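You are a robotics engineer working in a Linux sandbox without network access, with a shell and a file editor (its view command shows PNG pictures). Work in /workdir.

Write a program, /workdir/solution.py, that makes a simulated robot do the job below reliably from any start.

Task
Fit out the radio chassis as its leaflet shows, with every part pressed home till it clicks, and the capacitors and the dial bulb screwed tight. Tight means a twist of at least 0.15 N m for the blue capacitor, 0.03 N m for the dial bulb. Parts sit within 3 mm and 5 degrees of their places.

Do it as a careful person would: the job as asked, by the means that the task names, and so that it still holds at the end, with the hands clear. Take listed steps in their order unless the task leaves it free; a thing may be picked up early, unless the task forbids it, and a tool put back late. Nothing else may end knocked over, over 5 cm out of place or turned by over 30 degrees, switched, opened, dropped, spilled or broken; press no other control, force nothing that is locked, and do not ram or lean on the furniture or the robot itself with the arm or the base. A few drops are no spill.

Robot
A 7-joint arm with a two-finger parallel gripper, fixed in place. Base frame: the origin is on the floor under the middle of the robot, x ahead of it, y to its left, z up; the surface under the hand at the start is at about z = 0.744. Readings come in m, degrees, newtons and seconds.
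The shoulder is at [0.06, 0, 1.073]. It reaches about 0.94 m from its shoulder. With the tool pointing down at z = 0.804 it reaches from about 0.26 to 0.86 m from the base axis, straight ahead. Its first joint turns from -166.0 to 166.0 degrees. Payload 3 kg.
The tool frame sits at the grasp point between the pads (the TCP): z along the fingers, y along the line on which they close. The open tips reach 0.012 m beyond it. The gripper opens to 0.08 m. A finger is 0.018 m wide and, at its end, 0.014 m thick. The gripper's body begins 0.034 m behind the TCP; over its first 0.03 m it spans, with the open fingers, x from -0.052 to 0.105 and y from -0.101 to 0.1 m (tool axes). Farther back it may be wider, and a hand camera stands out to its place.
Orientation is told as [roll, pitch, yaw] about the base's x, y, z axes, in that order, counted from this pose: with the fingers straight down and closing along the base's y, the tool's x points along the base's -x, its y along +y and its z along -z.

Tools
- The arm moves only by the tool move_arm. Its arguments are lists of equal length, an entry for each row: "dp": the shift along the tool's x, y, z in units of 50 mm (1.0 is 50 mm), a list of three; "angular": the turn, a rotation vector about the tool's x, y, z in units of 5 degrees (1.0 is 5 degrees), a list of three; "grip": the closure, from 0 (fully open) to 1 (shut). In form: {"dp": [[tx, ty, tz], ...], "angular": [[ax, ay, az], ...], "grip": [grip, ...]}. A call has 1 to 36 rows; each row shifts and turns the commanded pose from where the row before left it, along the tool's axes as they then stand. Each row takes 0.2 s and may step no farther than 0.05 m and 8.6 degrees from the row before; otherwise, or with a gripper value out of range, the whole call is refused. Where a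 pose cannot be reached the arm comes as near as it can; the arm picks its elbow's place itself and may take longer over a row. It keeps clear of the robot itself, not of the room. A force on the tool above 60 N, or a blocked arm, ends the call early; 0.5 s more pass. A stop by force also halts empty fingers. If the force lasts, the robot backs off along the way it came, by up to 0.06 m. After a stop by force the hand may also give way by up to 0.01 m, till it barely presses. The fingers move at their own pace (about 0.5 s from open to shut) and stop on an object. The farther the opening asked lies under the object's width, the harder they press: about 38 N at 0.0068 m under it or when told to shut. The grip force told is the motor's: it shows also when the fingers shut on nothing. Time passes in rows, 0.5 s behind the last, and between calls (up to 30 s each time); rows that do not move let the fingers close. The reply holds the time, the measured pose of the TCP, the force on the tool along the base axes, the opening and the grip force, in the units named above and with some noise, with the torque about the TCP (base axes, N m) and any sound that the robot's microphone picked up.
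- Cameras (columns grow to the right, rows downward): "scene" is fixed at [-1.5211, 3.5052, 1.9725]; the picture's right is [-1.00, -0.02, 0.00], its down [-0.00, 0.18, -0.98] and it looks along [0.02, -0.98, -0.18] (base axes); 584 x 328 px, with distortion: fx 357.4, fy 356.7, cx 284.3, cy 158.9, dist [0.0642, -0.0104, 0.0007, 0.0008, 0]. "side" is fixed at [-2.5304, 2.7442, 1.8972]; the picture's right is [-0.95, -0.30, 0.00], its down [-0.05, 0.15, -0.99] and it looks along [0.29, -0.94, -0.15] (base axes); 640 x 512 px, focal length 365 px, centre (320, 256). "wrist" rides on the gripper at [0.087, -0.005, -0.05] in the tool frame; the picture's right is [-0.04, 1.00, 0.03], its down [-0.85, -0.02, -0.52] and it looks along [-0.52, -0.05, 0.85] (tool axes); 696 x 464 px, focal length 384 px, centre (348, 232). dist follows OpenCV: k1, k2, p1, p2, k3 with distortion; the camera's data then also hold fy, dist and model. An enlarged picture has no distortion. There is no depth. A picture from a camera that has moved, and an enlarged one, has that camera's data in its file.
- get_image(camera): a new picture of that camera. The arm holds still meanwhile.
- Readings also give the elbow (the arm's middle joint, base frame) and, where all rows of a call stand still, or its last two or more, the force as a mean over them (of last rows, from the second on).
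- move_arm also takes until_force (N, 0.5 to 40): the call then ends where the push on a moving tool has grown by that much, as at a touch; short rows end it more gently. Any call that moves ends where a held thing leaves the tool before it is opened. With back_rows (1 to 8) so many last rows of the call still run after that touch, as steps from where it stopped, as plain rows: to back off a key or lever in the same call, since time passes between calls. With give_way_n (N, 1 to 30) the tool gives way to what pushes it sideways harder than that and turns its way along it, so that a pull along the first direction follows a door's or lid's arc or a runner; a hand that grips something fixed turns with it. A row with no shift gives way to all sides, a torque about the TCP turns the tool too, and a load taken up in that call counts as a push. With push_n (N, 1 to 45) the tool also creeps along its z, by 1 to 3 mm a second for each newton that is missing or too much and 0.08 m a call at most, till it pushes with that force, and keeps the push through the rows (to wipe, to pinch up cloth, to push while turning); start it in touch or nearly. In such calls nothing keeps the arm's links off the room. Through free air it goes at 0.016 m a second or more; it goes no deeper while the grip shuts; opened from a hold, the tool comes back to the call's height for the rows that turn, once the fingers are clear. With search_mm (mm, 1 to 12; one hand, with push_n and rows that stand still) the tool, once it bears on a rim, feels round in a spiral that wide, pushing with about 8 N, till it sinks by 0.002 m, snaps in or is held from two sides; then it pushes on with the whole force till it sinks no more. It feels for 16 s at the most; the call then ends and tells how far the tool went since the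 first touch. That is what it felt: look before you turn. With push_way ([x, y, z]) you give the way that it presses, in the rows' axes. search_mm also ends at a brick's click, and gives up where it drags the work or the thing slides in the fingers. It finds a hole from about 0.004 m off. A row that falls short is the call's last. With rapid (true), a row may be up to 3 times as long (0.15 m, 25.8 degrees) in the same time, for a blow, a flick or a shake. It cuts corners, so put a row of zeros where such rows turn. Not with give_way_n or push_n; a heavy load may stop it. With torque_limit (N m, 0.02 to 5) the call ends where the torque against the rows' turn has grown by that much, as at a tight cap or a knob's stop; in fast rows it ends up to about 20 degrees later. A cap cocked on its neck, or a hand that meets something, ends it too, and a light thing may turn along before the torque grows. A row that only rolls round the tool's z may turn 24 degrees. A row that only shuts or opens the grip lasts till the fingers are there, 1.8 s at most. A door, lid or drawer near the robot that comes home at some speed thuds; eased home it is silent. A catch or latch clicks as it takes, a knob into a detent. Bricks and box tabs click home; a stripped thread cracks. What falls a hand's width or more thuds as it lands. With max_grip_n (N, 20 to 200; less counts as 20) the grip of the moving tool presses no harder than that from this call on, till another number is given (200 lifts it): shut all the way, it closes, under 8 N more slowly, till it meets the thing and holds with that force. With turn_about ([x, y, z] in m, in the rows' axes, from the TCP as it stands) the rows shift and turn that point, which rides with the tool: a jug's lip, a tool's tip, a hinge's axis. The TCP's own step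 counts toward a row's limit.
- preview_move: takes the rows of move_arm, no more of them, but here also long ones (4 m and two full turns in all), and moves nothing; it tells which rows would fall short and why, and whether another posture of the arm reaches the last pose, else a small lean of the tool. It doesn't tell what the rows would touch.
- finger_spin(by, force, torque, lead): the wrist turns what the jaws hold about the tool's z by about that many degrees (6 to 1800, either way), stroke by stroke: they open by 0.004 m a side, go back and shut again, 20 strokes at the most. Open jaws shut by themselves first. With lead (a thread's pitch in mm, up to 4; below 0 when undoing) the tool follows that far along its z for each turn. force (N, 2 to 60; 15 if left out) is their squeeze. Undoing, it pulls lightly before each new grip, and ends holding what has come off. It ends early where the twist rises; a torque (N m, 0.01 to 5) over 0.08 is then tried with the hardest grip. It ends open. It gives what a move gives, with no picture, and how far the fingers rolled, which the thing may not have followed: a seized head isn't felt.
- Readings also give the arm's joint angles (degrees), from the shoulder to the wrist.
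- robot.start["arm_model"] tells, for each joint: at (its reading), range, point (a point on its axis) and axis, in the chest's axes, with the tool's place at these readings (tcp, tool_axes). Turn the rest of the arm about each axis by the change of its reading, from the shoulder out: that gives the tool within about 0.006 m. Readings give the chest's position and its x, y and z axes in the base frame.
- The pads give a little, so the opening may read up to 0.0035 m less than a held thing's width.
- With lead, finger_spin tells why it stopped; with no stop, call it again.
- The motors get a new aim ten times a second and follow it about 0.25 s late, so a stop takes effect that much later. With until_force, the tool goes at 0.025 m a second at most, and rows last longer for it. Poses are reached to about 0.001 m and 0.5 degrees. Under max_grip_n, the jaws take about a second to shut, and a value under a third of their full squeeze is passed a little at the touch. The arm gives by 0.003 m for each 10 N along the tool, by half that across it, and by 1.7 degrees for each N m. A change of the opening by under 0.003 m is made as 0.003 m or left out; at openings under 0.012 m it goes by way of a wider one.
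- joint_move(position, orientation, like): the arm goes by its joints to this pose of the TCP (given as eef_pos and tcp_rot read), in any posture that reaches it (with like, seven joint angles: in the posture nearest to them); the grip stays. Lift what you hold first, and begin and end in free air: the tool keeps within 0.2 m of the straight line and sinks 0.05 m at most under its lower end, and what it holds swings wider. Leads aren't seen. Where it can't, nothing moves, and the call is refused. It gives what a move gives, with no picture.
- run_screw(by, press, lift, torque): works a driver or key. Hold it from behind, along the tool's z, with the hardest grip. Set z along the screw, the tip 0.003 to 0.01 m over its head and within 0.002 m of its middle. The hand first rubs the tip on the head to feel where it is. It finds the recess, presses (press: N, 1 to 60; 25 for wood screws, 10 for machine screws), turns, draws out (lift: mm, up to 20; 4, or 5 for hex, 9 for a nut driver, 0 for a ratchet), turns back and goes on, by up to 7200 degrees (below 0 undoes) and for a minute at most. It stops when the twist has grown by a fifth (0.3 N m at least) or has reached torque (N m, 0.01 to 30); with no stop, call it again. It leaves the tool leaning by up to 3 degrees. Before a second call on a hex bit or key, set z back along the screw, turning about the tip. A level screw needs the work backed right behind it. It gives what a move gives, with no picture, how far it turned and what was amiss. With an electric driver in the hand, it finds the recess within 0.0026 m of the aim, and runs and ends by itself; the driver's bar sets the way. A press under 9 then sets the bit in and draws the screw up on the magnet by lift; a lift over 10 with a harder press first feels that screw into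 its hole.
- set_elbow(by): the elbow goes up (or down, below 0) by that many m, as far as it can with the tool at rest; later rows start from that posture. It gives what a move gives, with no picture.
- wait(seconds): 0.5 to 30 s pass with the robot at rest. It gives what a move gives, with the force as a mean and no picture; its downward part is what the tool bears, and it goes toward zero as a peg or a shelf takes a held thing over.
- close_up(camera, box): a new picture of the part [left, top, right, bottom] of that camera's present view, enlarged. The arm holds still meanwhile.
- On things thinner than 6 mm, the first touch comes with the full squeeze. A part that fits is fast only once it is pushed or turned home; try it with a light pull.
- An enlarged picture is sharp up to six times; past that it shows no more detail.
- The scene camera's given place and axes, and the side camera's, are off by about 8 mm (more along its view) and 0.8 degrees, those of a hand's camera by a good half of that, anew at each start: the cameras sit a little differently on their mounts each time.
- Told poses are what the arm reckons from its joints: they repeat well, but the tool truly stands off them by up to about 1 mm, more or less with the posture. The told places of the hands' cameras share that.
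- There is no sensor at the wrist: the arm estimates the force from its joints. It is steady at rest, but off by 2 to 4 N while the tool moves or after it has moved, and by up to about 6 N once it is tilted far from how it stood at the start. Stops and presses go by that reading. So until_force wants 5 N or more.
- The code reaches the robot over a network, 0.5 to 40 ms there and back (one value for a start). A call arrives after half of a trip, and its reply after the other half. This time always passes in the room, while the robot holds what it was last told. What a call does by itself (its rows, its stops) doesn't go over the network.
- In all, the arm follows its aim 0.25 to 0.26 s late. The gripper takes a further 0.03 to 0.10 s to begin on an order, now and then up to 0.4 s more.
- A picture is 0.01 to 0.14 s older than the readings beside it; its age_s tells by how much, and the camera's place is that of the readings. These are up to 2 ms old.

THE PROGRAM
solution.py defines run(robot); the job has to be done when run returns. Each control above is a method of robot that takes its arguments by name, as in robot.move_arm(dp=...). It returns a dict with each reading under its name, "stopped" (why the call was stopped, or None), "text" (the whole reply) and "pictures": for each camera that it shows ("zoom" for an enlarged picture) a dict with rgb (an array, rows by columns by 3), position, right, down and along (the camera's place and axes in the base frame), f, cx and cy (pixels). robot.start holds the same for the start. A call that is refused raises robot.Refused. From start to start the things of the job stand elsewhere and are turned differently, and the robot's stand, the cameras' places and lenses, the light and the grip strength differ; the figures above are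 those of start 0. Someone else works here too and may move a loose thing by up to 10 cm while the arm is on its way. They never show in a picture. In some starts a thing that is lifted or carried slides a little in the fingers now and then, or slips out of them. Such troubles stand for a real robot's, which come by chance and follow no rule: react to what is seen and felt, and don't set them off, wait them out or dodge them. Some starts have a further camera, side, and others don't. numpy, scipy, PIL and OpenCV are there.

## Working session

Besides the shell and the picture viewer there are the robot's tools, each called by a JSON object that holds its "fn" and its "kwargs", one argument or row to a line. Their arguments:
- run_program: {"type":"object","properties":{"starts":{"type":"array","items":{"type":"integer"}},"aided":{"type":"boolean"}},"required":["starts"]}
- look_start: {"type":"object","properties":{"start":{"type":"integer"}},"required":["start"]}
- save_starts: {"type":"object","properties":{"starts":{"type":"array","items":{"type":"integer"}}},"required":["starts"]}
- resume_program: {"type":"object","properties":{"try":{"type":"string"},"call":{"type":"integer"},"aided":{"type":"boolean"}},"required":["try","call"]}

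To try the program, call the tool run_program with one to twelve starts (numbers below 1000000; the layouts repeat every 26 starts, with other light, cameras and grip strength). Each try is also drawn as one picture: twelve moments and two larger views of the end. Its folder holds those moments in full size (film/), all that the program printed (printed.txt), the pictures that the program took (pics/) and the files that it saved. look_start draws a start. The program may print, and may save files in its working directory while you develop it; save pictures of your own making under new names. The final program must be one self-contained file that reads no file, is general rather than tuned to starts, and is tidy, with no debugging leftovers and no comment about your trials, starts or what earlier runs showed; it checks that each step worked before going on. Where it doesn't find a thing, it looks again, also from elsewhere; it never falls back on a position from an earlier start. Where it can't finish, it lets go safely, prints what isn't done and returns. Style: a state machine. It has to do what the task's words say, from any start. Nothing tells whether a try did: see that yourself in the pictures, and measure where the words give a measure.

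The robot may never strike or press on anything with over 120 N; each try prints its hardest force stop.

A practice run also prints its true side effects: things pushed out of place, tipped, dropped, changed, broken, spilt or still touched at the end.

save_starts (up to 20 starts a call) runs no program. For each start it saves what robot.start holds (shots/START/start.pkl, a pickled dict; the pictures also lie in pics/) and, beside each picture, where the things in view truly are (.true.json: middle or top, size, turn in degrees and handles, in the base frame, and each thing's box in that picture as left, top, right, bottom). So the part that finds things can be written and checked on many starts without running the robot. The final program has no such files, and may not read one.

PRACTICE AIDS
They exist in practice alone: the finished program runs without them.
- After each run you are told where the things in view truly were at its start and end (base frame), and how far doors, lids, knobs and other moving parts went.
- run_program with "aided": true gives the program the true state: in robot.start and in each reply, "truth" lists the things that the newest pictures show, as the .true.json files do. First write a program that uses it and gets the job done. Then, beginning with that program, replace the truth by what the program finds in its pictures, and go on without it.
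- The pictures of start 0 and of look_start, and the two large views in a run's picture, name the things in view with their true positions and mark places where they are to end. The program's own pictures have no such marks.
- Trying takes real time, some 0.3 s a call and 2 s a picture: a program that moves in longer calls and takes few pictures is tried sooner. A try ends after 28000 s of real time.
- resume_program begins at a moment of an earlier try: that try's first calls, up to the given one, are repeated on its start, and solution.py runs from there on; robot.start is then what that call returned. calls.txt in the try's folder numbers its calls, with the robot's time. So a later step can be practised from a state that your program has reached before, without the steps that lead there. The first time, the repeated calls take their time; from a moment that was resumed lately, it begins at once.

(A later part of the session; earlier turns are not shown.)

View /workdir/pics/m.png

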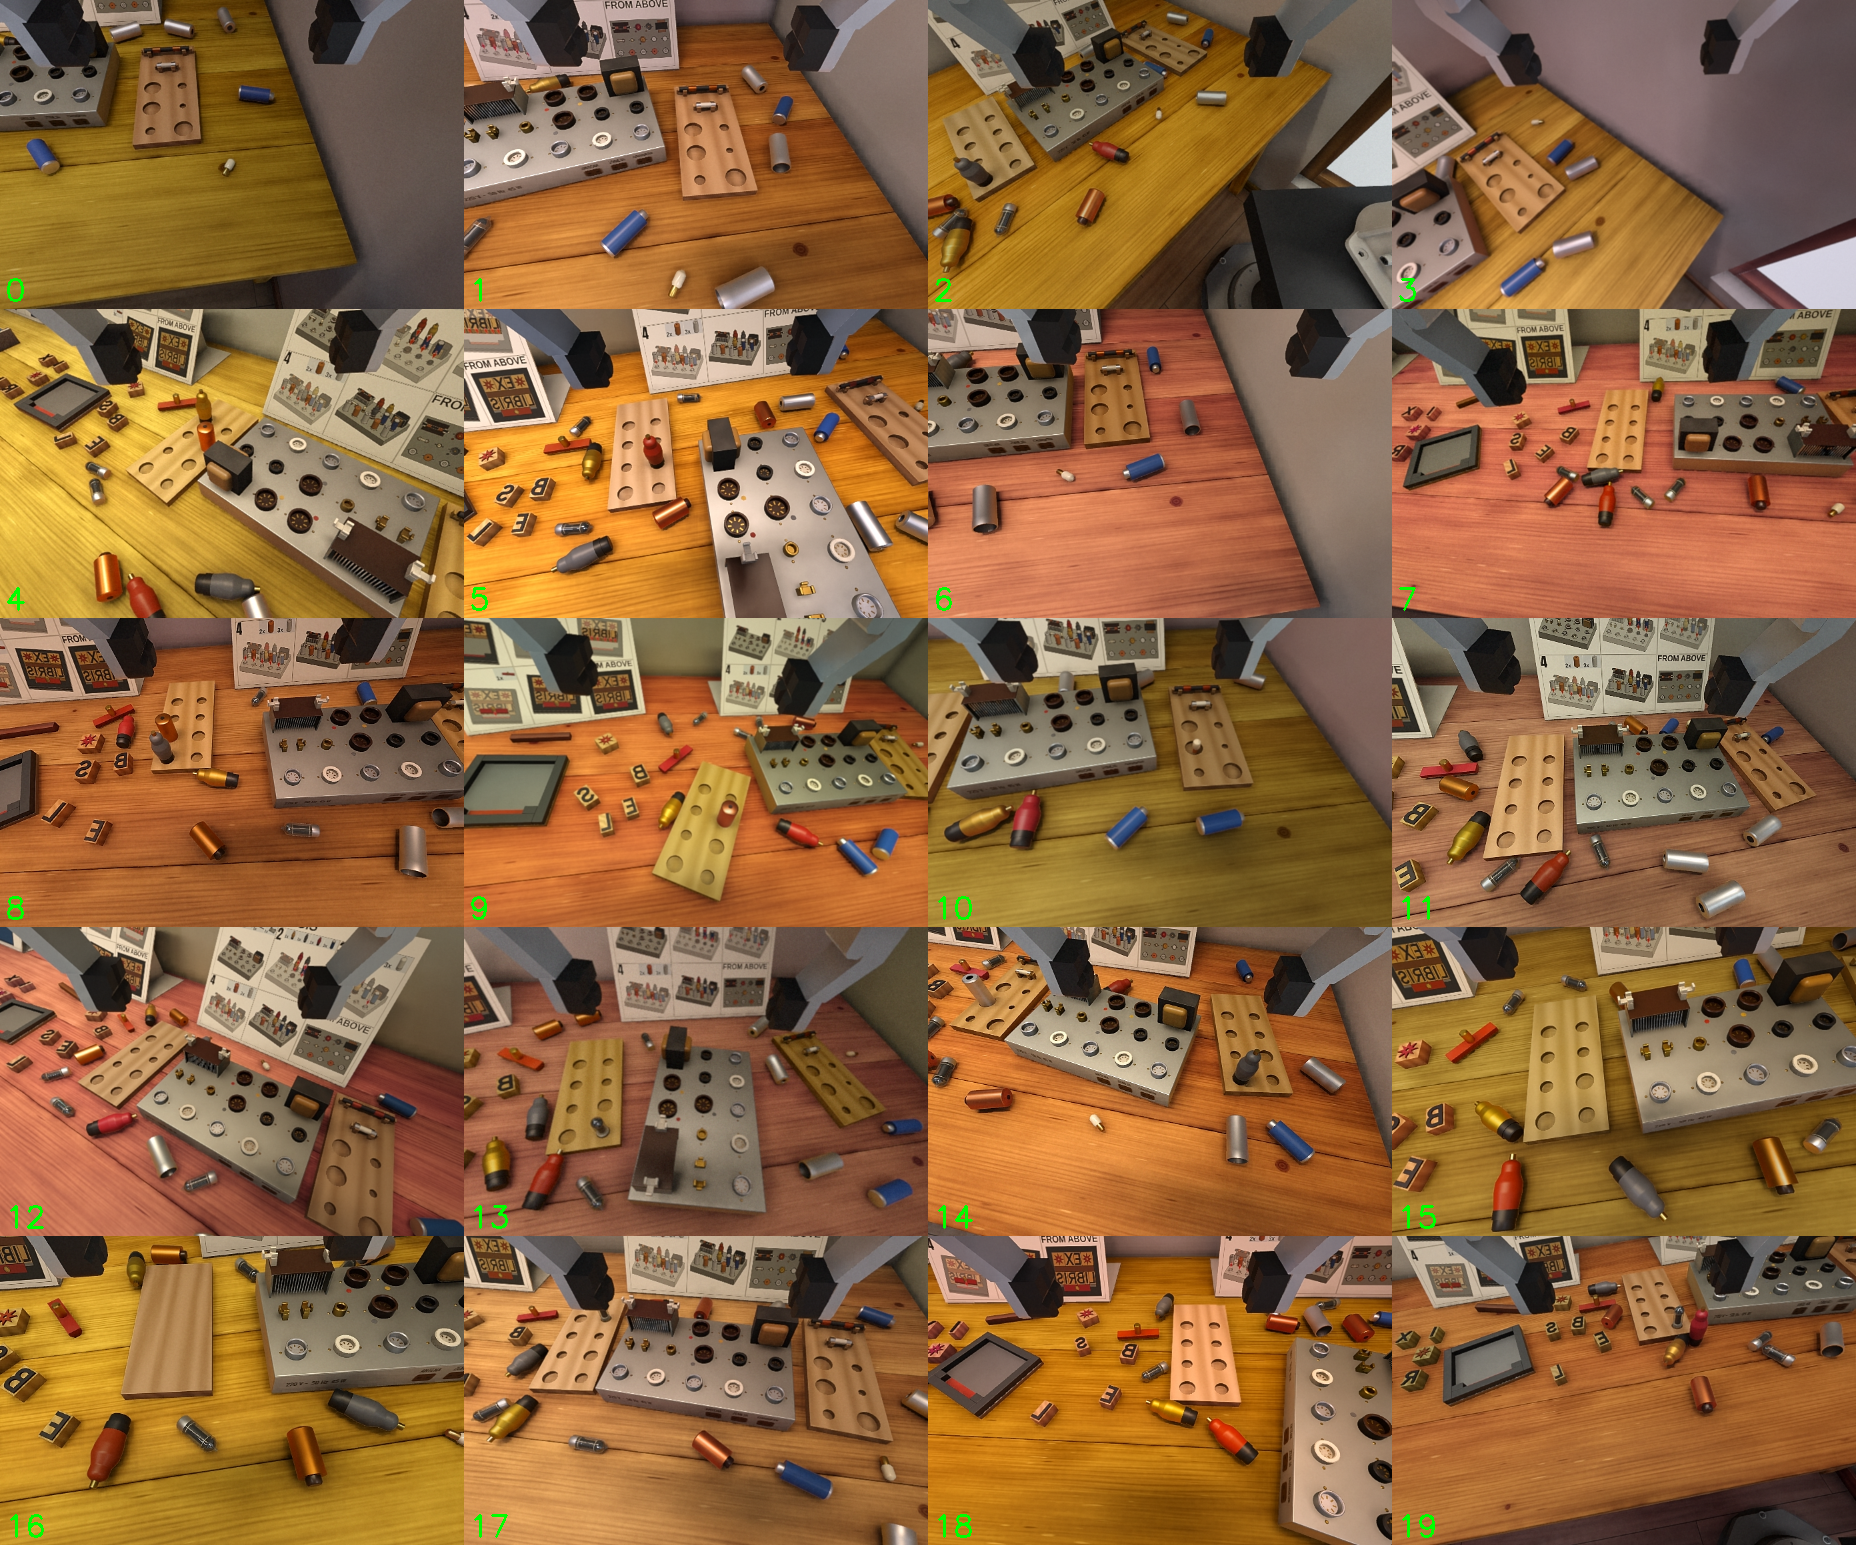

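```bash
cd /workdir; mkdir -p dev; cat > dev/base.py <<'E'
import numpy as np, cv2, pickle
from scipy.spatial.transform import Rotation as Rot
R0=np.diag([-1.,1.,-1.])
def rot_of(rpy): return Rot.from_euler('xyz',rpy,degrees=True).as_matrix()@R0
def rpy_of(R): return Rot.from_matrix(R@R0).as_euler('xyz',degrees=True)
def Rz(a): return Rot.from_euler('z',a,degrees=True).as_matrix()
def Ry(a): return Rot.from_euler('y',a,degrees=True).as_matrix()
def Rx(a): return Rot.from_euler('x',a,degrees=True).as_matrix()
class Arm:
    def __init__(s,robot):
        s.r=robot; s.take(robot.start); s.grip=1-robot.start['grip_width']/0.08
        s.grip=min(1,max(0,s.grip))
        s.cp=s.p.copy(); s.cR=s.R.copy()
    def take(s,d):
        s.last=d; s.p=np.array(d['eef_pos']); s.R=rot_of(d['tcp_rot']); return d
    def go(s,p,R=None,grip=None,step=0.045,astep=8,**kw):
        R=s.cR if R is None else R; p=np.array(p,float)
        if grip is not None: s.grip=grip
        rv=Rot.from_matrix(s.cR.T@R).as_rotvec()
        n=int(max(1,np.ceil(np.linalg.norm(p-s.cp)/step),np.ceil(np.degrees(np.linalg.norm(rv))/astep)))
        dp=[];an=[];Rc=s.cR
        for i in range(n):
            dp.append((Rc.T@(p-s.cp)/n/0.05).tolist()); an.append((np.degrees(rv)/n/5).tolist()); Rc=Rc@Rot.from_rotvec(rv/n).as_matrix()
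        for i in range(0,n,36):
            d=s.take(s.r.move_arm(dp=dp[i:i+36],angular=an[i:i+36],grip=[s.grip]*len(dp[i:i+36]),**kw))
        s.cp=p;s.cR=R
        if d['stopped']: s.cp=s.p.copy(); s.cR=s.R.copy()
        return d
E
cat dev/base.py > solution.py; cat >> solution.py <<'E'
def run(robot):
    a=Arm(robot)
    print(robot.start['truth'])
    d=a.go([0.55,0.0,1.1]); print(d['text']); print(d.keys(), d['pictures'].keys())
    d=robot.get_image(camera='wrist'); print(d['text'], d.keys()); print(d['truth'])
    d=a.go([0.62,0.0,1.05],Ry(-25)@R0); print(d['text'])
    d=robot.get_image(camera='wrist')
    for b in ([150,120,550,387],[170,130,370,264],[330,130,530,264],[170,230,370,364],[330,230,530,364]):
        d=robot.close_up(camera='wrist',box=b); print(d['text']); print({k:(v if k!='rgb' else v.shape) for k,v in d['pictures']['zoom'].items()})
    d=a.go([0.65,0.0,0.96],Ry(32)@R0); print(d['text'])
    d=robot.get_image(camera='wrist')
    for b in ([100,60,400,260],[300,60,600,260],[100,200,400,400],[300,200,600,400]):
        d=robot.close_up(camera='wrist',box=b)
    d=a.go([0.6,0.25,1.05],Ry(32)@R0); print(d['text'])
    d=robot.get_image(camera='wrist'); print(d['truth'])
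E
```

```text
(no output)
```

{"fn": "run_program", "kwargs": {
  "starts": [0],
  "aided": true
}}

```text
start 0: the program ran to its end; ended at 10 s after 17 calls; force stops 0; side effects: none; picture: runs/003_start0/film.png
truly, at the start (base frame, m): radio chassis middle [0.62, -0.012, 0.793], turned -87.0 degrees; gold valve middle [0.763, 0.106, 0.76], turned -32.0 degrees; grey valve middle [0.785, 0.258, 0.76], turned -124.0 degrees; screening can middle [0.841, -0.391, 0.76], turned -166.0 degrees; screening can middle [0.796, -0.159, 0.76], turned 119.0 degrees; screening can middle [0.808, -0.281, 0.76], turned -112.0 degrees; blue capacitor middle [0.595, -0.441, 0.758], turned 78.0 degrees; blue capacitor middle [0.468, -0.083, 0.758], turned -139.0 degrees; dial bulb middle [0.439, -0.382, 0.751], turned 152.0 degrees; white fuse middle [0.664, -0.266, 0.772], turned 95.0 degrees; black aerial rod middle [0.715, -0.262, 0.772], turned 95.0 degrees; parts holder middle [0.613, -0.27, 0.759], turned -85.0 degrees
truly, at the end (base frame, m): radio chassis middle [0.62, -0.012, 0.793], turned -87.0 degrees; red valve middle [0.452, 0.067, 0.76], turned 167.0 degrees; gold valve middle [0.763, 0.106, 0.76], turned -32.0 degrees; grey valve middle [0.785, 0.258, 0.76], turned -124.0 degrees; small glass valve middle [0.524, 0.195, 0.78], turned 4.0 degrees; small glass valve middle [0.467, 0.314, 0.754], turned 96.0 degrees; small glass valve middle [0.542, 0.326, 0.754], turned 120.0 degrees; screening can middle [0.796, -0.159, 0.76], turned 119.0 degrees; copper coil middle [0.332, 0.068, 0.76], turned -97.0 degrees; copper coil middle [0.76, 0.012, 0.76], turned 158.0 degrees; blue capacitor middle [0.468, -0.083, 0.758], turned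 -139.0 degrees; valve holder middle [0.624, 0.226, 0.752], turned -88.0 degrees; letter b block middle [0.603, 0.363, 0.756], turned -95.0 degrees; red locking wedge middle [0.669, 0.359, 0.763], turned -77.0 degrees; letter e block middle [0.472, 0.4, 0.756], turned -130.0 degrees; star block middle [0.663, 0.455, 0.756], turned -84.0 degrees
, 1.304]
joints allow a turn about the tool's z of: [110.0, -240.0]
chest position: [0.0001, -0.0, 1.073]
chest axes: [[1.0, 0.0, -0.0001], [0.0, 1.0, 0.0], [0.0001, 0.0, 1.0]]
[{'name': 'radio chassis', 'centre': [0.62, -0.012, 0.793], 'size': [0.301, 0.188, 0.097], 'yaw': -87.0, 'tilt': 0, 'foot_top_z': [0.744, 0.841]}, {'name': 'red valve', 'centre': [0.452, 0.067, 0.76], 'size': [0.031, 0.031, 0.082], 'yaw': 167.0, 'tilt': 86, 'foot_top_z': [0.739, 0.78]}, {'name': 'gold valve', 'centre': [0.763, 0.106, 0.76], 'size': [0.031, 0.031, 0.082], 'yaw': -32.0, 'tilt': 86, 'foot_top_z': [0.739, 0.78]}, {'name': 'grey valve', 'centre': [0.785, 0.258, 0.76], 'size': [0.031, 0.031, 0.082], 'yaw': -124.0, 'tilt': 86, 'foot_top_z': [0.742, 0.778]}, {'name': 'small glass valve', 'centre': [0.524, 0.195, 0.78], 'size': [0.02, 0.02, 0.056], 'yaw': 4.0, 'tilt': 0, 'foot_top_z': [0.752, 0.808]}, {'name': 'small glass valve', 'centre': [0.467, 0.314, 0.754], 'size': [0.02, 0.02, 0.056], 'yaw': 96.0, 'tilt': 90, 'foot_top_z': [0.744, 0.764]}, {'name': 'small glass valve', 'centre': [0.542, 0.326, 0.754], 'size': [0.02, 0.02, 0.056], 'yaw': 120.0, 'tilt': 90, 'foot_top_z': [0.744, 0.764]}, {'name': 'screening can', 'centre': [0.796, -0.159, 0.76], 'size': [0.031, 0.031, 0.064], 'yaw': 119.0, 'tilt': 90, 'foot_top_z': [0.744, 0.775]}, {'name': 'copper coil', 'centre': [0.332, 0.068, 0.76], 'size': [0.03, 0.03, 0.06], 'yaw': -97.0, 'tilt': 90, 'foot_top_z':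 [0.744, 0.775]}, {'name': 'copper coil', 'centre': [0.76, 0.012, 0.76], 'size': [0.03, 0.03, 0.06], 'yaw': 158.0, 'tilt': 90, 'foot_top_z': [0.744, 0.775]}, {'name': 'blue capacitor', 'centre': [0.468, -0.083, 0.758], 'size': [0.026, 0.026, 0.068], 'yaw': -139.0, 'tilt': 90, 'foot_top_z': [0.744, 0.771]}, {'name': 'valve holder', 'centre': [0.624, 0.226, 0.752], 'size': [0.113, 0.254, 0.015], 'yaw': -88.0, 'tilt': 0, 'foot_top_z': [0.744, 0.76]}, {'name': 'letter b block', 'centre': [0.603, 0.363, 0.756], 'size': [0.027, 0.038, 0.023], 'yaw': -95.0, 'tilt': 0, 'foot_top_z': [0.744, 0.767]}, {'name': 'red locking wedge', 'centre': [0.669, 0.359, 0.763], 'size': [0.092, 0.02, 0.037], 'yaw': -77.0, 'tilt': 0, 'foot_top_z': [0.745, 0.781]}, {'name': 'letter e block', 'centre': [0.472, 0.4, 0.756], 'size': [0.022, 0.037, 0.023], 'yaw': -130.0, 'tilt': 0, 'foot_top_z': [0.744, 0.767]}, {'name': 'star block', 'centre': [0.663, 0.455, 0.756], 'size': [0.041, 0.041, 0.024], 'yaw': -84.0, 'tilt': 0, 'foot_top_z': [0.744, 0.768]}]
```

```bash
cd /workdir; ls -R runs/003_start0; cut -c1-600 runs/003_start0/printed.txt | head -90; cat runs/003_start0/calls.txt | cut -c1-200
```

```text
runs/003_start0:
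calls.txt
film
film.png
pics
printed.txt
solution.py

runs/003_start0/film:
00_0s.png
01_0s.png
02_0s.png
03_5s.png
04_5s.png
05_5s.png
06_5s.png
07_5s.png
08_5s.png
09_10s.png
10_10s.png
11_10s.png

runs/003_start0/pics:
000_scene.json
000_scene.png
000_side.json
000_side.png
000_wrist.json
000_wrist.png
002_wrist.json
002_wrist.png
005_wrist.json
005_wrist.png
006_zoom.json
006_zoom.png
007_zoom.json
007_zoom.png
008_zoom.json
008_zoom.png
009_zoom.json
009_zoom.png
010_zoom.json
010_zoom.png
012_wrist.json
012_wrist.png
013_zoom.json
013_zoom.png
014_zoom.json
014_zoom.png
015_zoom.json
015_zoom.png
016_zoom.json
016_zoom.png
018_wrist.json
018_wrist.png
[{'name': 'radio chassis', 'centre': [0.62, -0.012, 0.793], 'size': [0.301, 0.188, 0.097], 'yaw': -87.0, 'tilt': 0, 'foot_top_z': [0.744, 0.841]}, {'name': 'gold valve', 'centre': [0.763, 0.106, 0.76], 'size': [0.031, 0.031, 0.082], 'yaw': -32.0, 'tilt': 86, 'foot_top_z': [0.739, 0.78]}, {'name': 'grey valve', 'centre': [0.785, 0.258, 0.76], 'size': [0.031, 0.031, 0.082], 'yaw': -124.0, 'tilt': 86, 'foot_top_z': [0.742, 0.778]}, {'name': 'screening can', 'centre': [0.841, -0.391, 0.76], 'size': [0.031, 0.031, 0.064], 'yaw': -166.0, 'tilt': 90, 'foot_top_z': [0.744, 0.775]}, {'name': 'screening
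clock: 3.3
eef_pos: [0.5499, -0.0001, 1.1009]
tcp_rot: [0.0, 0.0, 0.0]
ft_force: [0.8, 1.1, 1.3]
wrist_torque: [-0.21, 0.11, 0.1]
grip_width: 0.08
finger_force: 0.1
joint angles: [23.8, -12.1, -22.5, 126.7, -5.1, 64.6, 3.9]
elbow: [0.0799, -0.026, 1.398]
joints allow a turn about the tool's z of: [110.0, -250.0]
chest position: [-0.0, -0.0, 1.073]
chest axes: [[1.0, 0.0, 0.0], [0.0, 1.0, 0.0], [0.0, 0.0, 1.0]]
dict_keys(['stopped', 'text', 'clock', 'eef_pos', 'tcp_rot', 'ft_force', 'wrist_torque', 'grip_width', 'finger_force', 'joint angles', 'elbow', "joints allow a turn about the tool's z of", 'chest position', 'chest axes', 'truth', 'pictures']) dict_keys([])
taken dict_keys(['stopped', 'text', 'taken', 'truth', 'pictures'])
[{'name': 'radio chassis', 'centre': [0.62, -0.012, 0.793], 'size': [0.301, 0.188, 0.097], 'yaw': -87.0, 'tilt': 0, 'foot_top_z': [0.744, 0.841]}, {'name': 'gold valve', 'centre': [0.763, 0.106, 0.76], 'size': [0.031, 0.031, 0.082], 'yaw': -32.0, 'tilt': 86, 'foot_top_z': [0.739, 0.78]}, {'name': 'grey valve', 'centre': [0.785, 0.258, 0.76], 'size': [0.031, 0.031, 0.082], 'yaw': -124.0, 'tilt': 86, 'foot_top_z': [0.742, 0.778]}, {'name': 'small glass valve', 'centre': [0.524, 0.195, 0.78], 'size': [0.02, 0.02, 0.056], 'yaw': 4.0, 'tilt': 0, 'foot_top_z': [0.752, 0.808]}, {'name': 'small glass 
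clock: 5.4
eef_pos: [0.6202, 0.0006, 1.0505]
tcp_rot: [0.2, -24.8, -0.1]
ft_force: [1.2, 1.4, 1.2]
wrist_torque: [-0.11, 0.13, -0.1]
grip_width: 0.08
finger_force: 0.0
joint angles: [23.2, -6.0, -23.3, 137.2, -4.9, 23.6, 3.6]
elbow: [0.1121, -0.013, 1.3952]
joints allow a turn about the tool's z of: [110.0, -250.0]
chest position: [-0.0, -0.0, 1.073]
chest axes: [[1.0, 0.0, 0.0], [0.0, 1.0, 0.0], [0.0, 0.0, 1.0]]
1.74 times; it has an f, cx and cy of its own
{'position': array([ 0.5204, -0.0053,  1.0587]), 'right': array([ 0.0466,  0.9989, -0.0094]), 'down': array([ 0.5525, -0.0179,  0.8334]), 'along': array([ 0.8323, -0.044 , -0.5527]), 'f': 667.8, 'cx': 344.5, 'cy': 194.6, 'age_s': 0.025, 'rgb': (464, 696, 3)}
3.46 times; it has an f, cx and cy of its own
{'position': array([ 0.5204, -0.0053,  1.0587]), 'right': array([ 0.0465,  0.9989, -0.0094]), 'down': array([ 0.5525, -0.0179,  0.8334]), 'along': array([ 0.8322, -0.0439, -0.5527]), 'f': 1330.6, 'cx': 618.1, 'cy': 353.2, 'age_s': 0.031, 'rgb': (464, 696, 3)}
3.46 times; it has an f, cx and cy of its own
{'position': array([ 0.5204, -0.0053,  1.0587]), 'right': array([ 0.0464,  0.9989, -0.0094]), 'down': array([ 0.5525, -0.0178,  0.8334]), 'along': array([ 0.8322, -0.0439, -0.5527]), 'f': 1330.6, 'cx': 64.1, 'cy': 353.2, 'age_s': 0.038, 'rgb': (464, 696, 3)}
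3.46 times; it has an f, cx and cy of its own
{'position': array([ 0.5204, -0.0053,  1.0587]), 'right': array([ 0.0464,  0.9989, -0.0094]), 'down': array([ 0.5525, -0.0178,  0.8333]), 'along': array([ 0.8322, -0.0439, -0.5527]), 'f': 1330.6, 'cx': 618.1, 'cy': 6.9, 'age_s': 0.044, 'rgb': (464, 696, 3)}
3.46 times; it has an f, cx and cy of its own
{'position': array([ 0.5204, -0.0053,  1.0587]), 'right': array([ 0.0464,  0.9989, -0.0094]), 'down': array([ 0.5525, -0.0178,  0.8333]), 'along': array([ 0.8322, -0.0438, -0.5527]), 'f': 1330.6, 'cx': 64.1, 'cy': 6.9, 'age_s': 0.017, 'rgb': (464, 696, 3)}
clock: 8.0
eef_pos: [0.6502, 0.0006, 0.9598]
tcp_rot: [-0.1, 32.0, 0.1]
ft_force: [-0.1, -0.3, 1.9]
wrist_torque: [-0.07, -0.28, -0.01]
grip_width: 0.08
finger_force: 0.2
joint angles: [17.9, 36.6, -23.4, 83.0, 10.8, 95.2, -7.6]
elbow: [0.3069, 0.0449, 1.282]
joints allow a turn about the tool's z of: [150.0, -210.0]
chest position: [0.0001, -0.0, 1.073]
chest axes: [[1.0, 0.0, 0.0], [0.0, 1.0, 0.0], [0.0, 0.0, 1.0]]
clock: 10.1
eef_pos: [0.6, 0.2507, 1.0499]
tcp_rot: [-0.3, 31.9, 0.0]
ft_force: [0.2, -0.7, 1.7]
wrist_torque: [0.15, -0.2, 0.06]
grip_width: 0.08
finger_force: 0.0
joint angles: [31.6, 30.6, -14.4, 77.3, 16.4, 103.7, 16.5]
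elbow: [0.2661, 0.1029, 1.304]
joints allow a turn about the tool's z of: [110.0, -240.0]
chest position: [0.0001, -0.0, 1.073]
chest axes: [[1.0, 0.0, -0.0001], [0.0, 1.0, 0.0], [0.0001, 0.0, 1.0]]
[{'name': 'radio chassis', 'centre': [0.62, -0.012, 0.793], 'size': [0.301, 0.188, 0.097], 'yaw': -87.0, 'tilt': 0, 'foot_top_z': [0.744, 0.841]}, {'name': 'red valve', 'centre': [0.452, 0.067, 0.76], 'size': [0.031, 0.031, 0.082], 'yaw': 167.0, 'tilt': 86, 'foot_top_z': [0.739, 0.78]}, {'name': 'gold valve', 'centre': [0.763, 0.106, 0.76], 'size': [0.031, 0.031, 0.082], 'yaw': -32.0, 'tilt': 86, 'foot_top_z': [0.739, 0.78]}, {'name': 'grey valve', 'centre': [0.785, 0.258, 0.76], 'size': [0.031, 0.031, 0.082], 'yaw': -124.0, 'tilt': 86, 'foot_top_z': [0.742, 0.778]}, {'name': 'small glass valv
1 3.3 s move_arm
2 3.3 s get_image
3 5.4 s move_arm
4 5.5 s get_image
5 5.5 s close_up
6 5.5 s close_up
7 5.6 s close_up
8 5.6 s close_up
9 5.7 s close_up
10 8.0 s move_arm
11 8.0 s get_image
12 8.0 s close_up
13 8.1 s close_up
14 8.1 s close_up
15 8.1 s close_up
16 10.1 s move_arm
17 10.1 s get_image
```

View /workdir/runs/003_start0/film.png

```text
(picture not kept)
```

```bash
cd /workdir; cat > dev/mont.py <<'E'
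import sys,cv2,numpy as np,glob,os
# usage: mont.py out cols scale rot files...
out,cols,sc,rot=sys.argv[1],int(sys.argv[2]),float(sys.argv[3]),int(sys.argv[4])
ims=[]
for f in sys.argv[5:]:
    im=cv2.imread(f)
    if rot: im=np.ascontiguousarray(im[::-1,::-1])
    im=cv2.resize(im,None,fx=sc,fy=sc,interpolation=cv2.INTER_CUBIC if sc>1 else cv2.INTER_AREA)
    cv2.putText(im,os.path.basename(f)[:-4],(3,14),0,0.5,(0,255,0),1)
    ims.append(im)
H=max(i.shape[0] for i in ims);W=max(i.shape[1] for i in ims)
ims=[cv2.copyMakeBorder(i,0,H-i.shape[0],0,W-i.shape[1],0) for i in ims]
while len(ims)%cols: ims.append(np.zeros_like(ims[0]))
cv2.imwrite(out,np.vstack([np.hstack(ims[i:i+cols]) for i in range(0,len(ims),cols)]))
E
P=runs/003_start0/pics; python3 dev/mont.py pics/m.png 2 1.3 1 $P/005_wrist.png $P/006_zoom.png $P/010_zoom.png $P/009_zoom.png $P/008_zoom.png $P/007_zoom.png;  python3 dev/mont.py pics/m2.png 2 1.3 1 $P/002_wrist.png $P/012_wrist.png $P/016_zoom.png $P/015_zoom.png $P/014_zoom.png $P/013_zoom.png
```

```text
(no output)
```

View /workdir/pics/m.png

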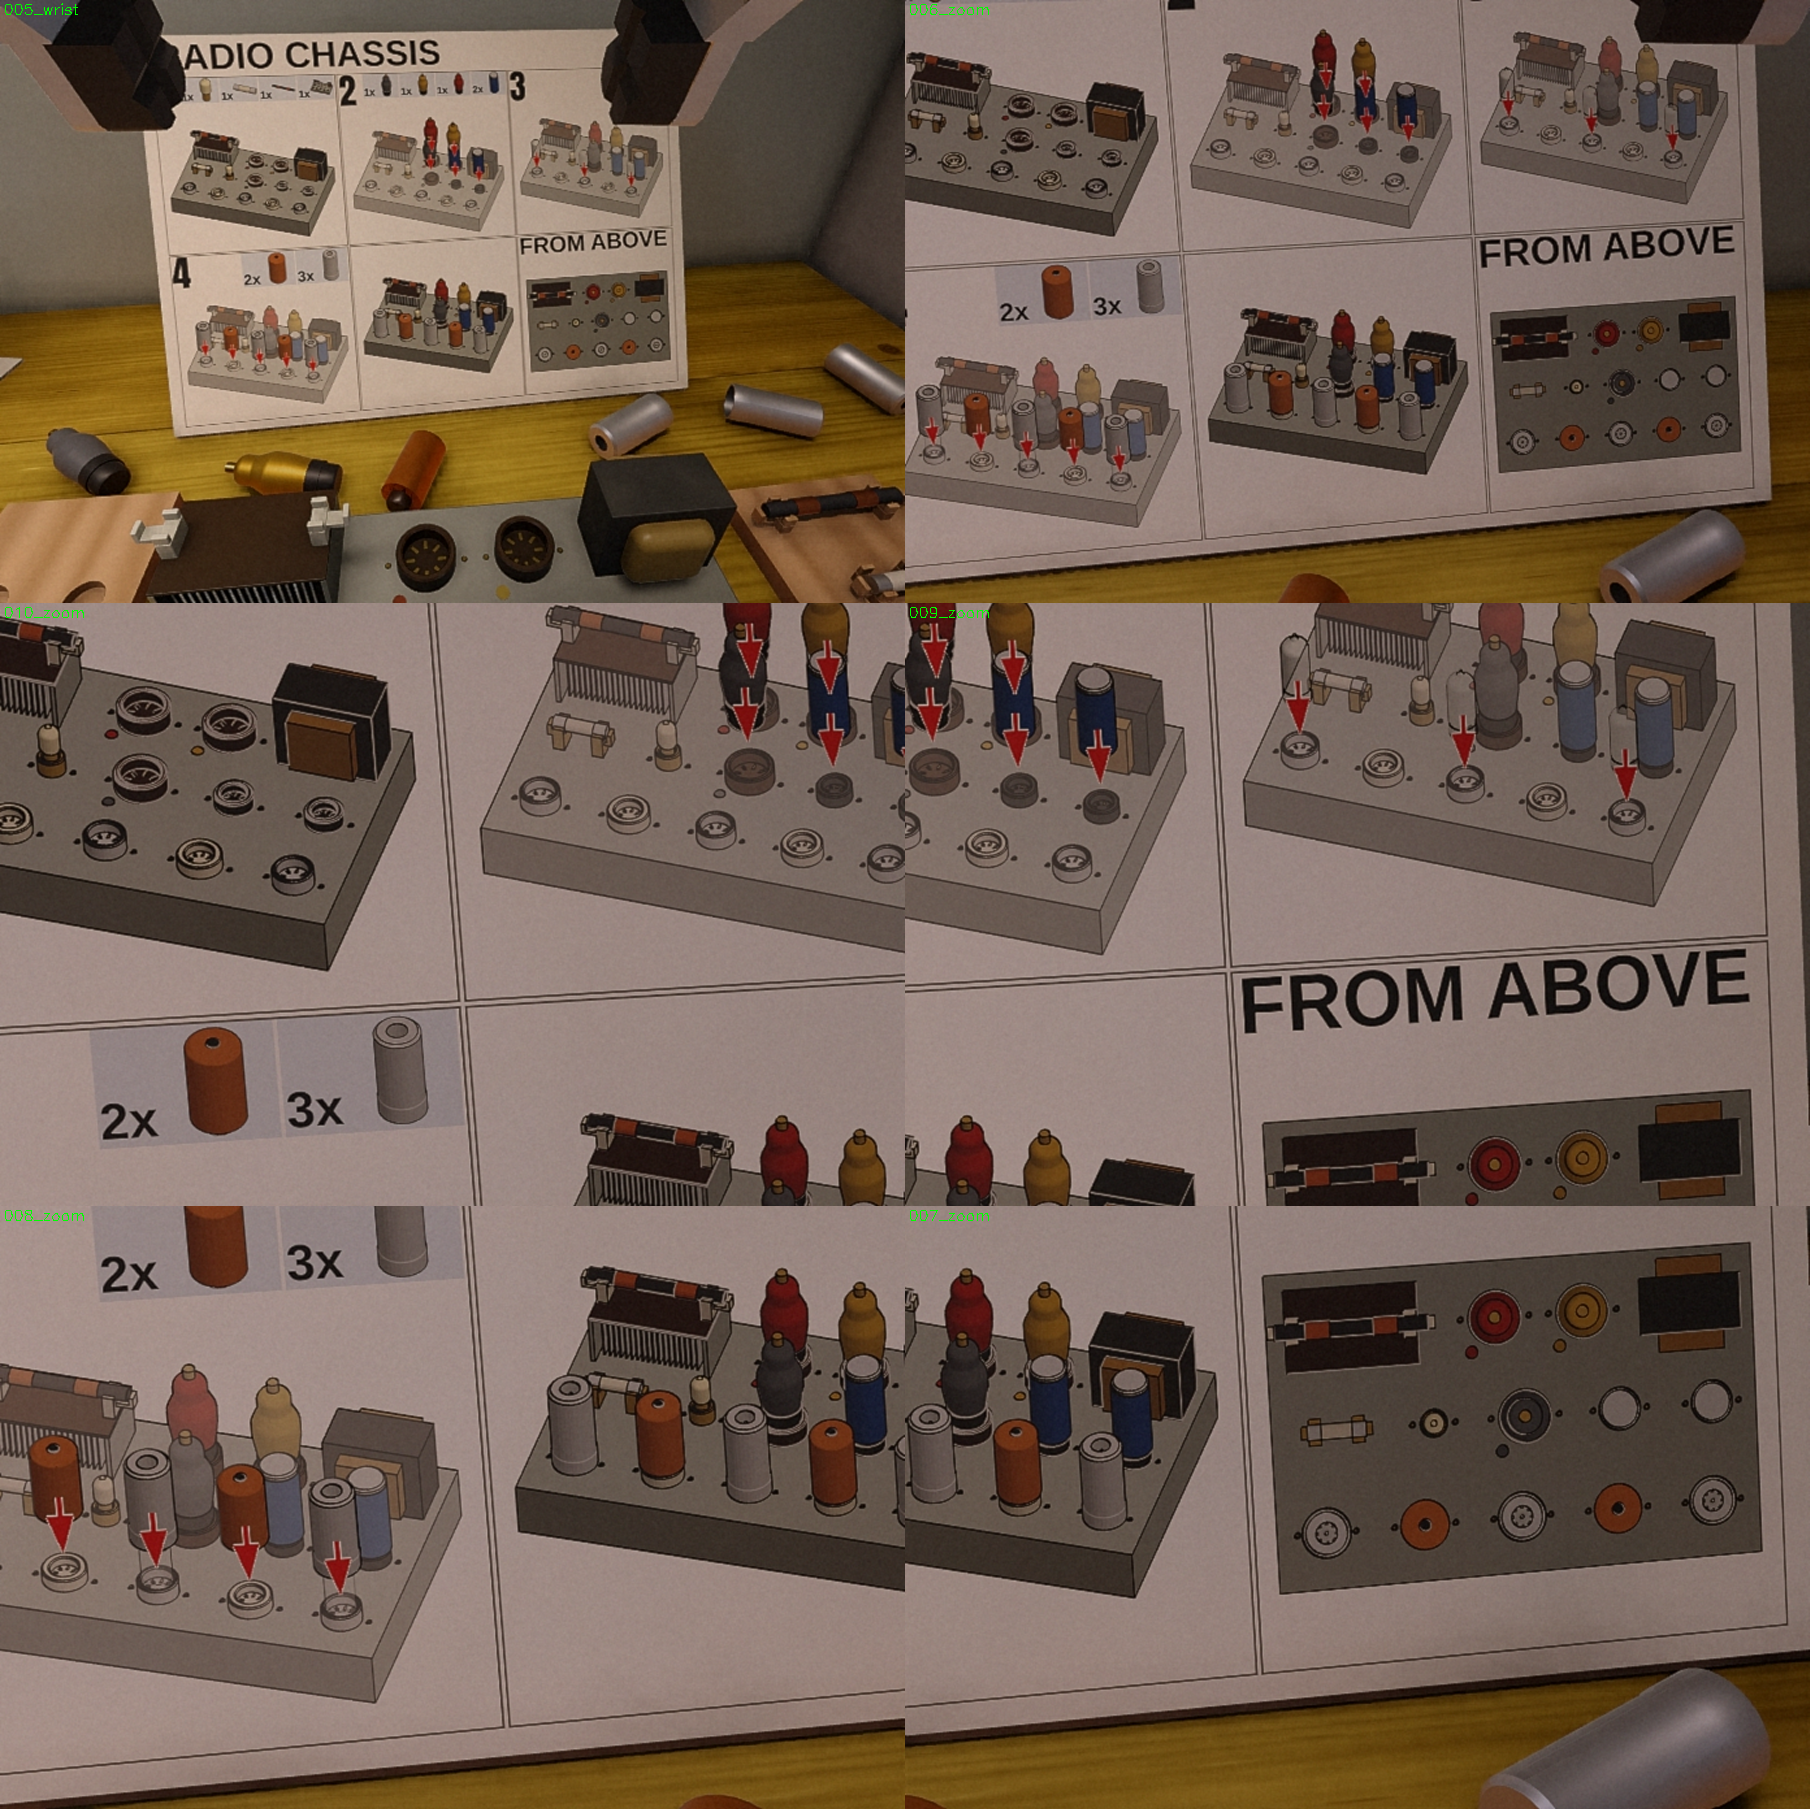

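View /workdir/pics/m2.png

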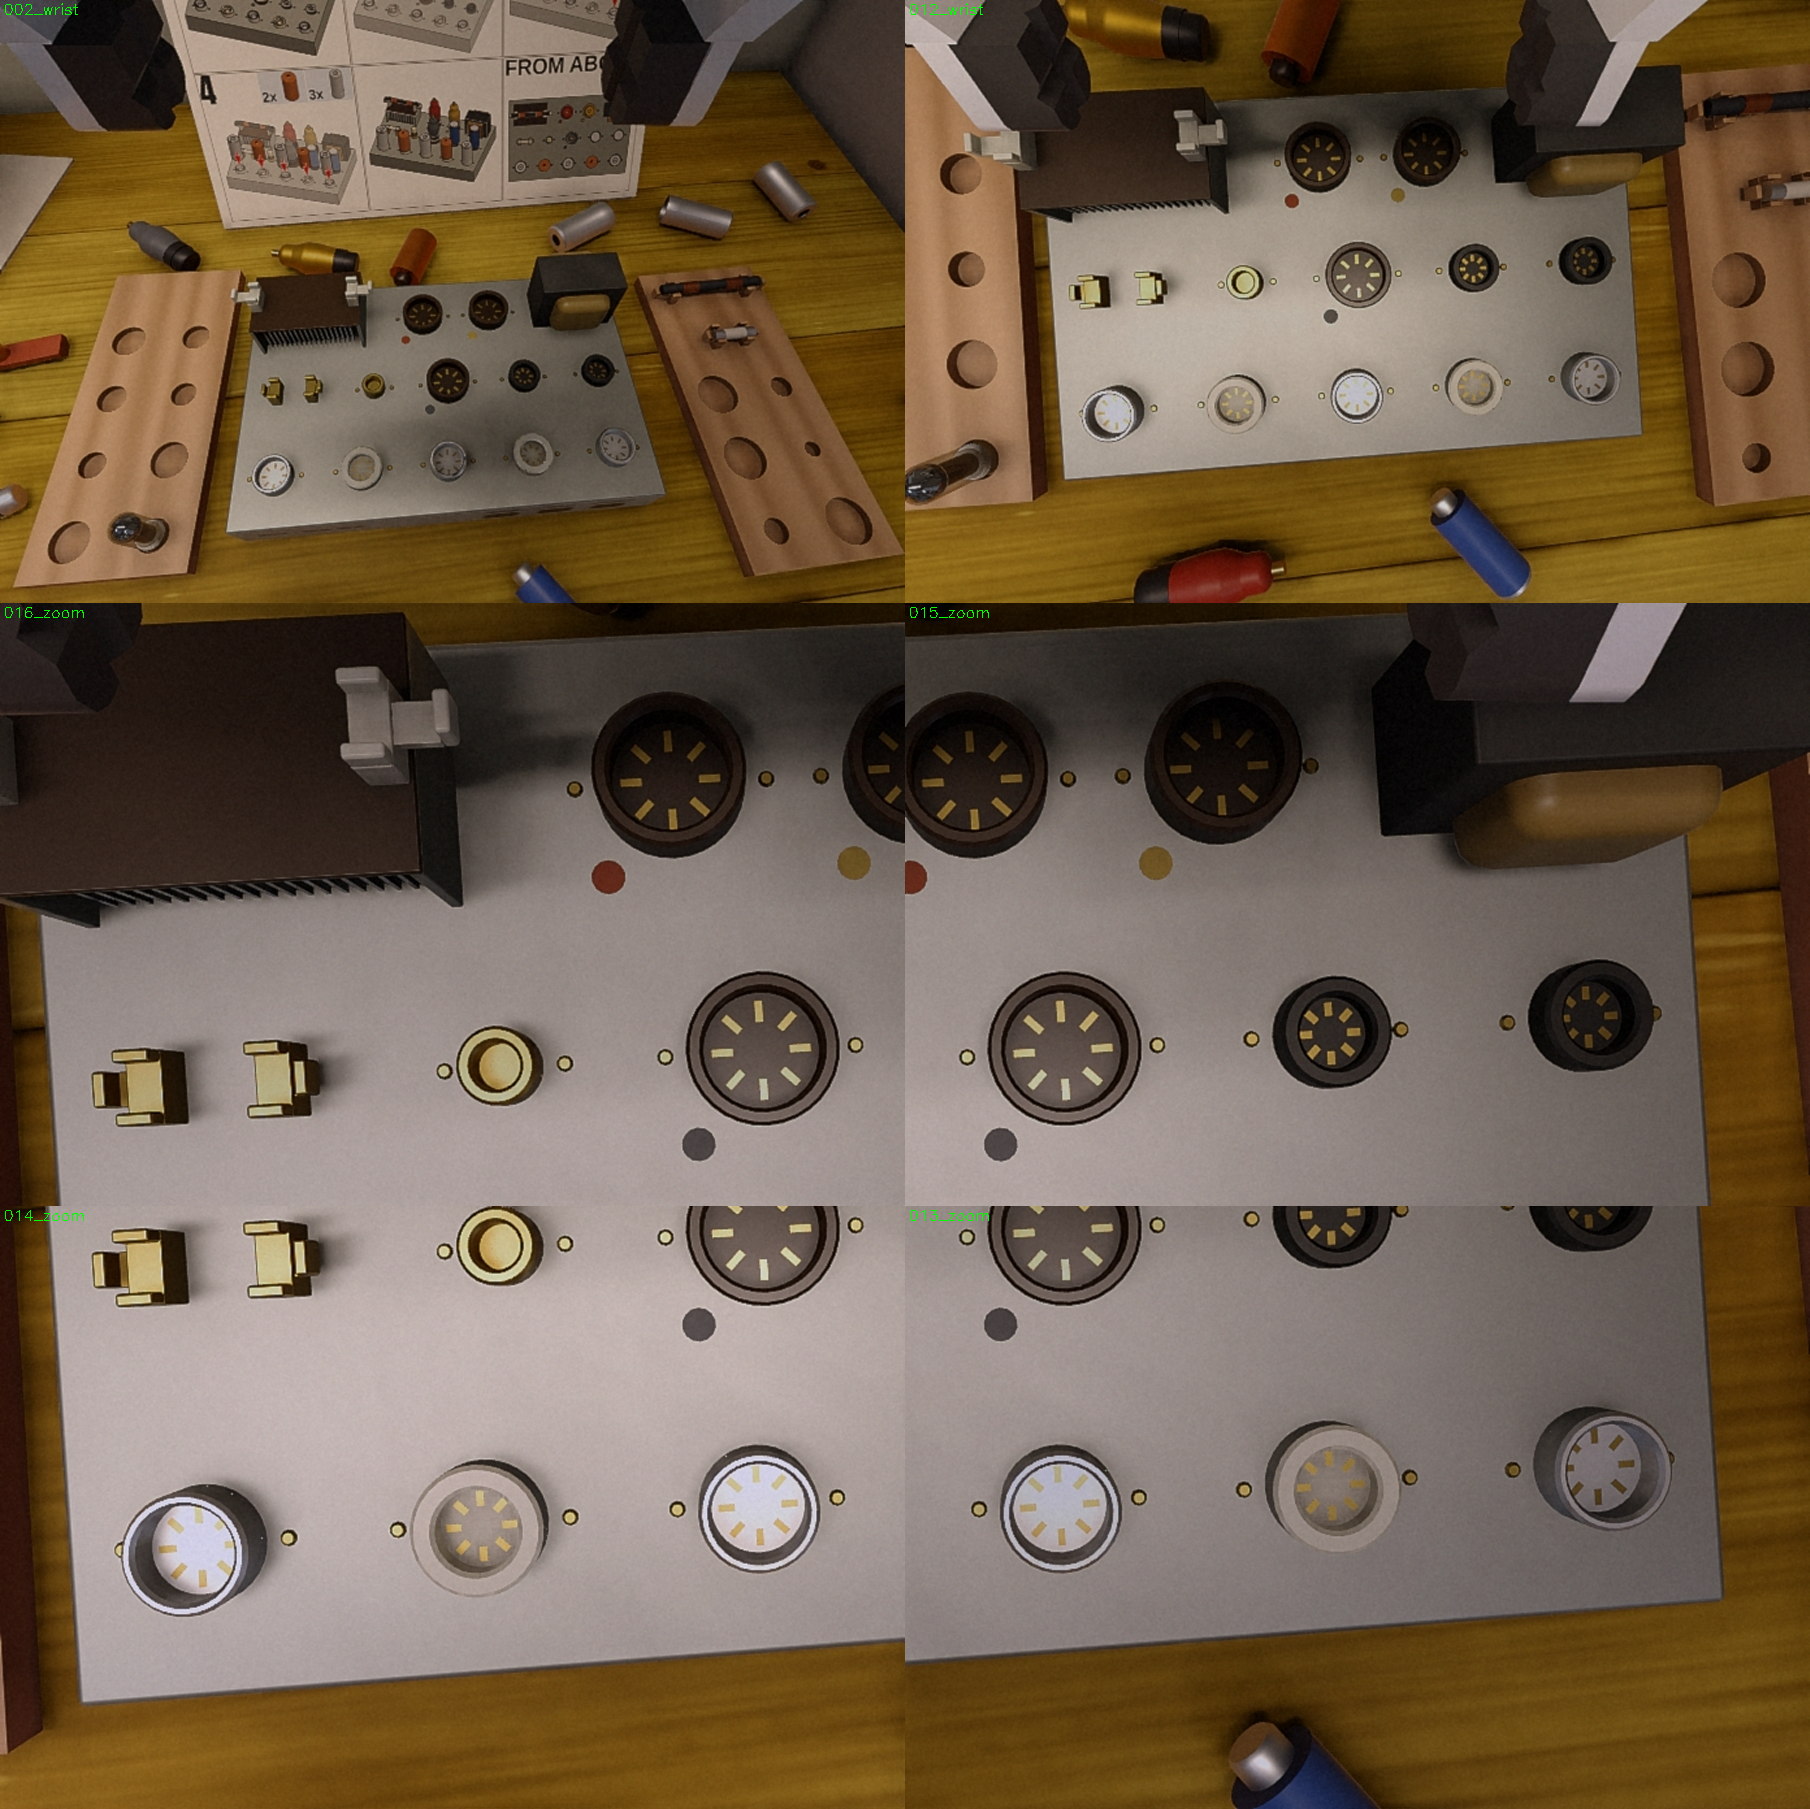

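```bash
cd /workdir; cat >> dev/base.py <<'E'
def proj(c,P):
    d=np.asarray(P)-c['position']; z=d@c['along']
    return np.stack([c['cx']+c['f']*(d@c['right'])/z, c['cy']+c.get('fy',c['f'])*(d@c['down'])/z],-1)
def zoom(robot,cam,c,P,k=6):
    H,W=c['rgb'].shape[:2]; u,v=proj(c,P); w,h=W/k,H/k
    l=float(np.clip(u-w/2,0,W-w)); t=float(np.clip(v-h/2,0,H-h))
    return robot.close_up(camera=cam,box=[l,t,l+w,t+h])
E
cat dev/base.py > solution.py; cat >> solution.py <<'E'
import time
def run(robot):
    a=Arm(robot); P=robot.start['pictures']
    zoom(robot,'scene',P['scene'],a.p+[0,0,.08]); zoom(robot,'side',P['side'],a.p+[0,0,.08])
    def probe(xy,R,z0,name):
        a.go([*xy,0.95],R); a.go([*xy,z0],R)
        t=time.time()
        d=a.go([*xy,0.74],R,step=0.004,until_force=6)
        print(name,d['eef_pos'],round(d['eef_pos'][2]-0.744,4),d['tcp_rot'],d['ft_force'],d['wrist_torque'],d['stopped'],d['joint angles'],d['clock'],round(time.time()-t,1))
        if name in('cam45','back60'): zoom(robot,'scene',P['scene'],a.p+[0,0,.05]); print(d['text'])
        a.go([*xy,0.95],R)
    a.grip=0.5
    probe([0.42,-0.235],R0,0.78,'vert')
    for t in (15,20,25,30,45): probe([0.45,-0.235],Ry(-t)@R0,0.744+0.04+t*0.001,'cam%d'%t)
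    for t in (30,40,45): probe([0.36,-0.235],Ry(t)@R0,0.744+0.05,'back%d'%t)
    a.go([0.45,-0.235,0.95],R0);a.go([0.45,-0.235,0.95],Rz(90)@R0);a.go([0.45,-0.235,0.95],Rz(180)@R0)
    for t in (45,50,55,60,70): probe([0.46,-0.235],Ry(-t)@Rz(180)@R0,0.744+0.07,'back%d'%t)
E
```

```text
(no output)
```

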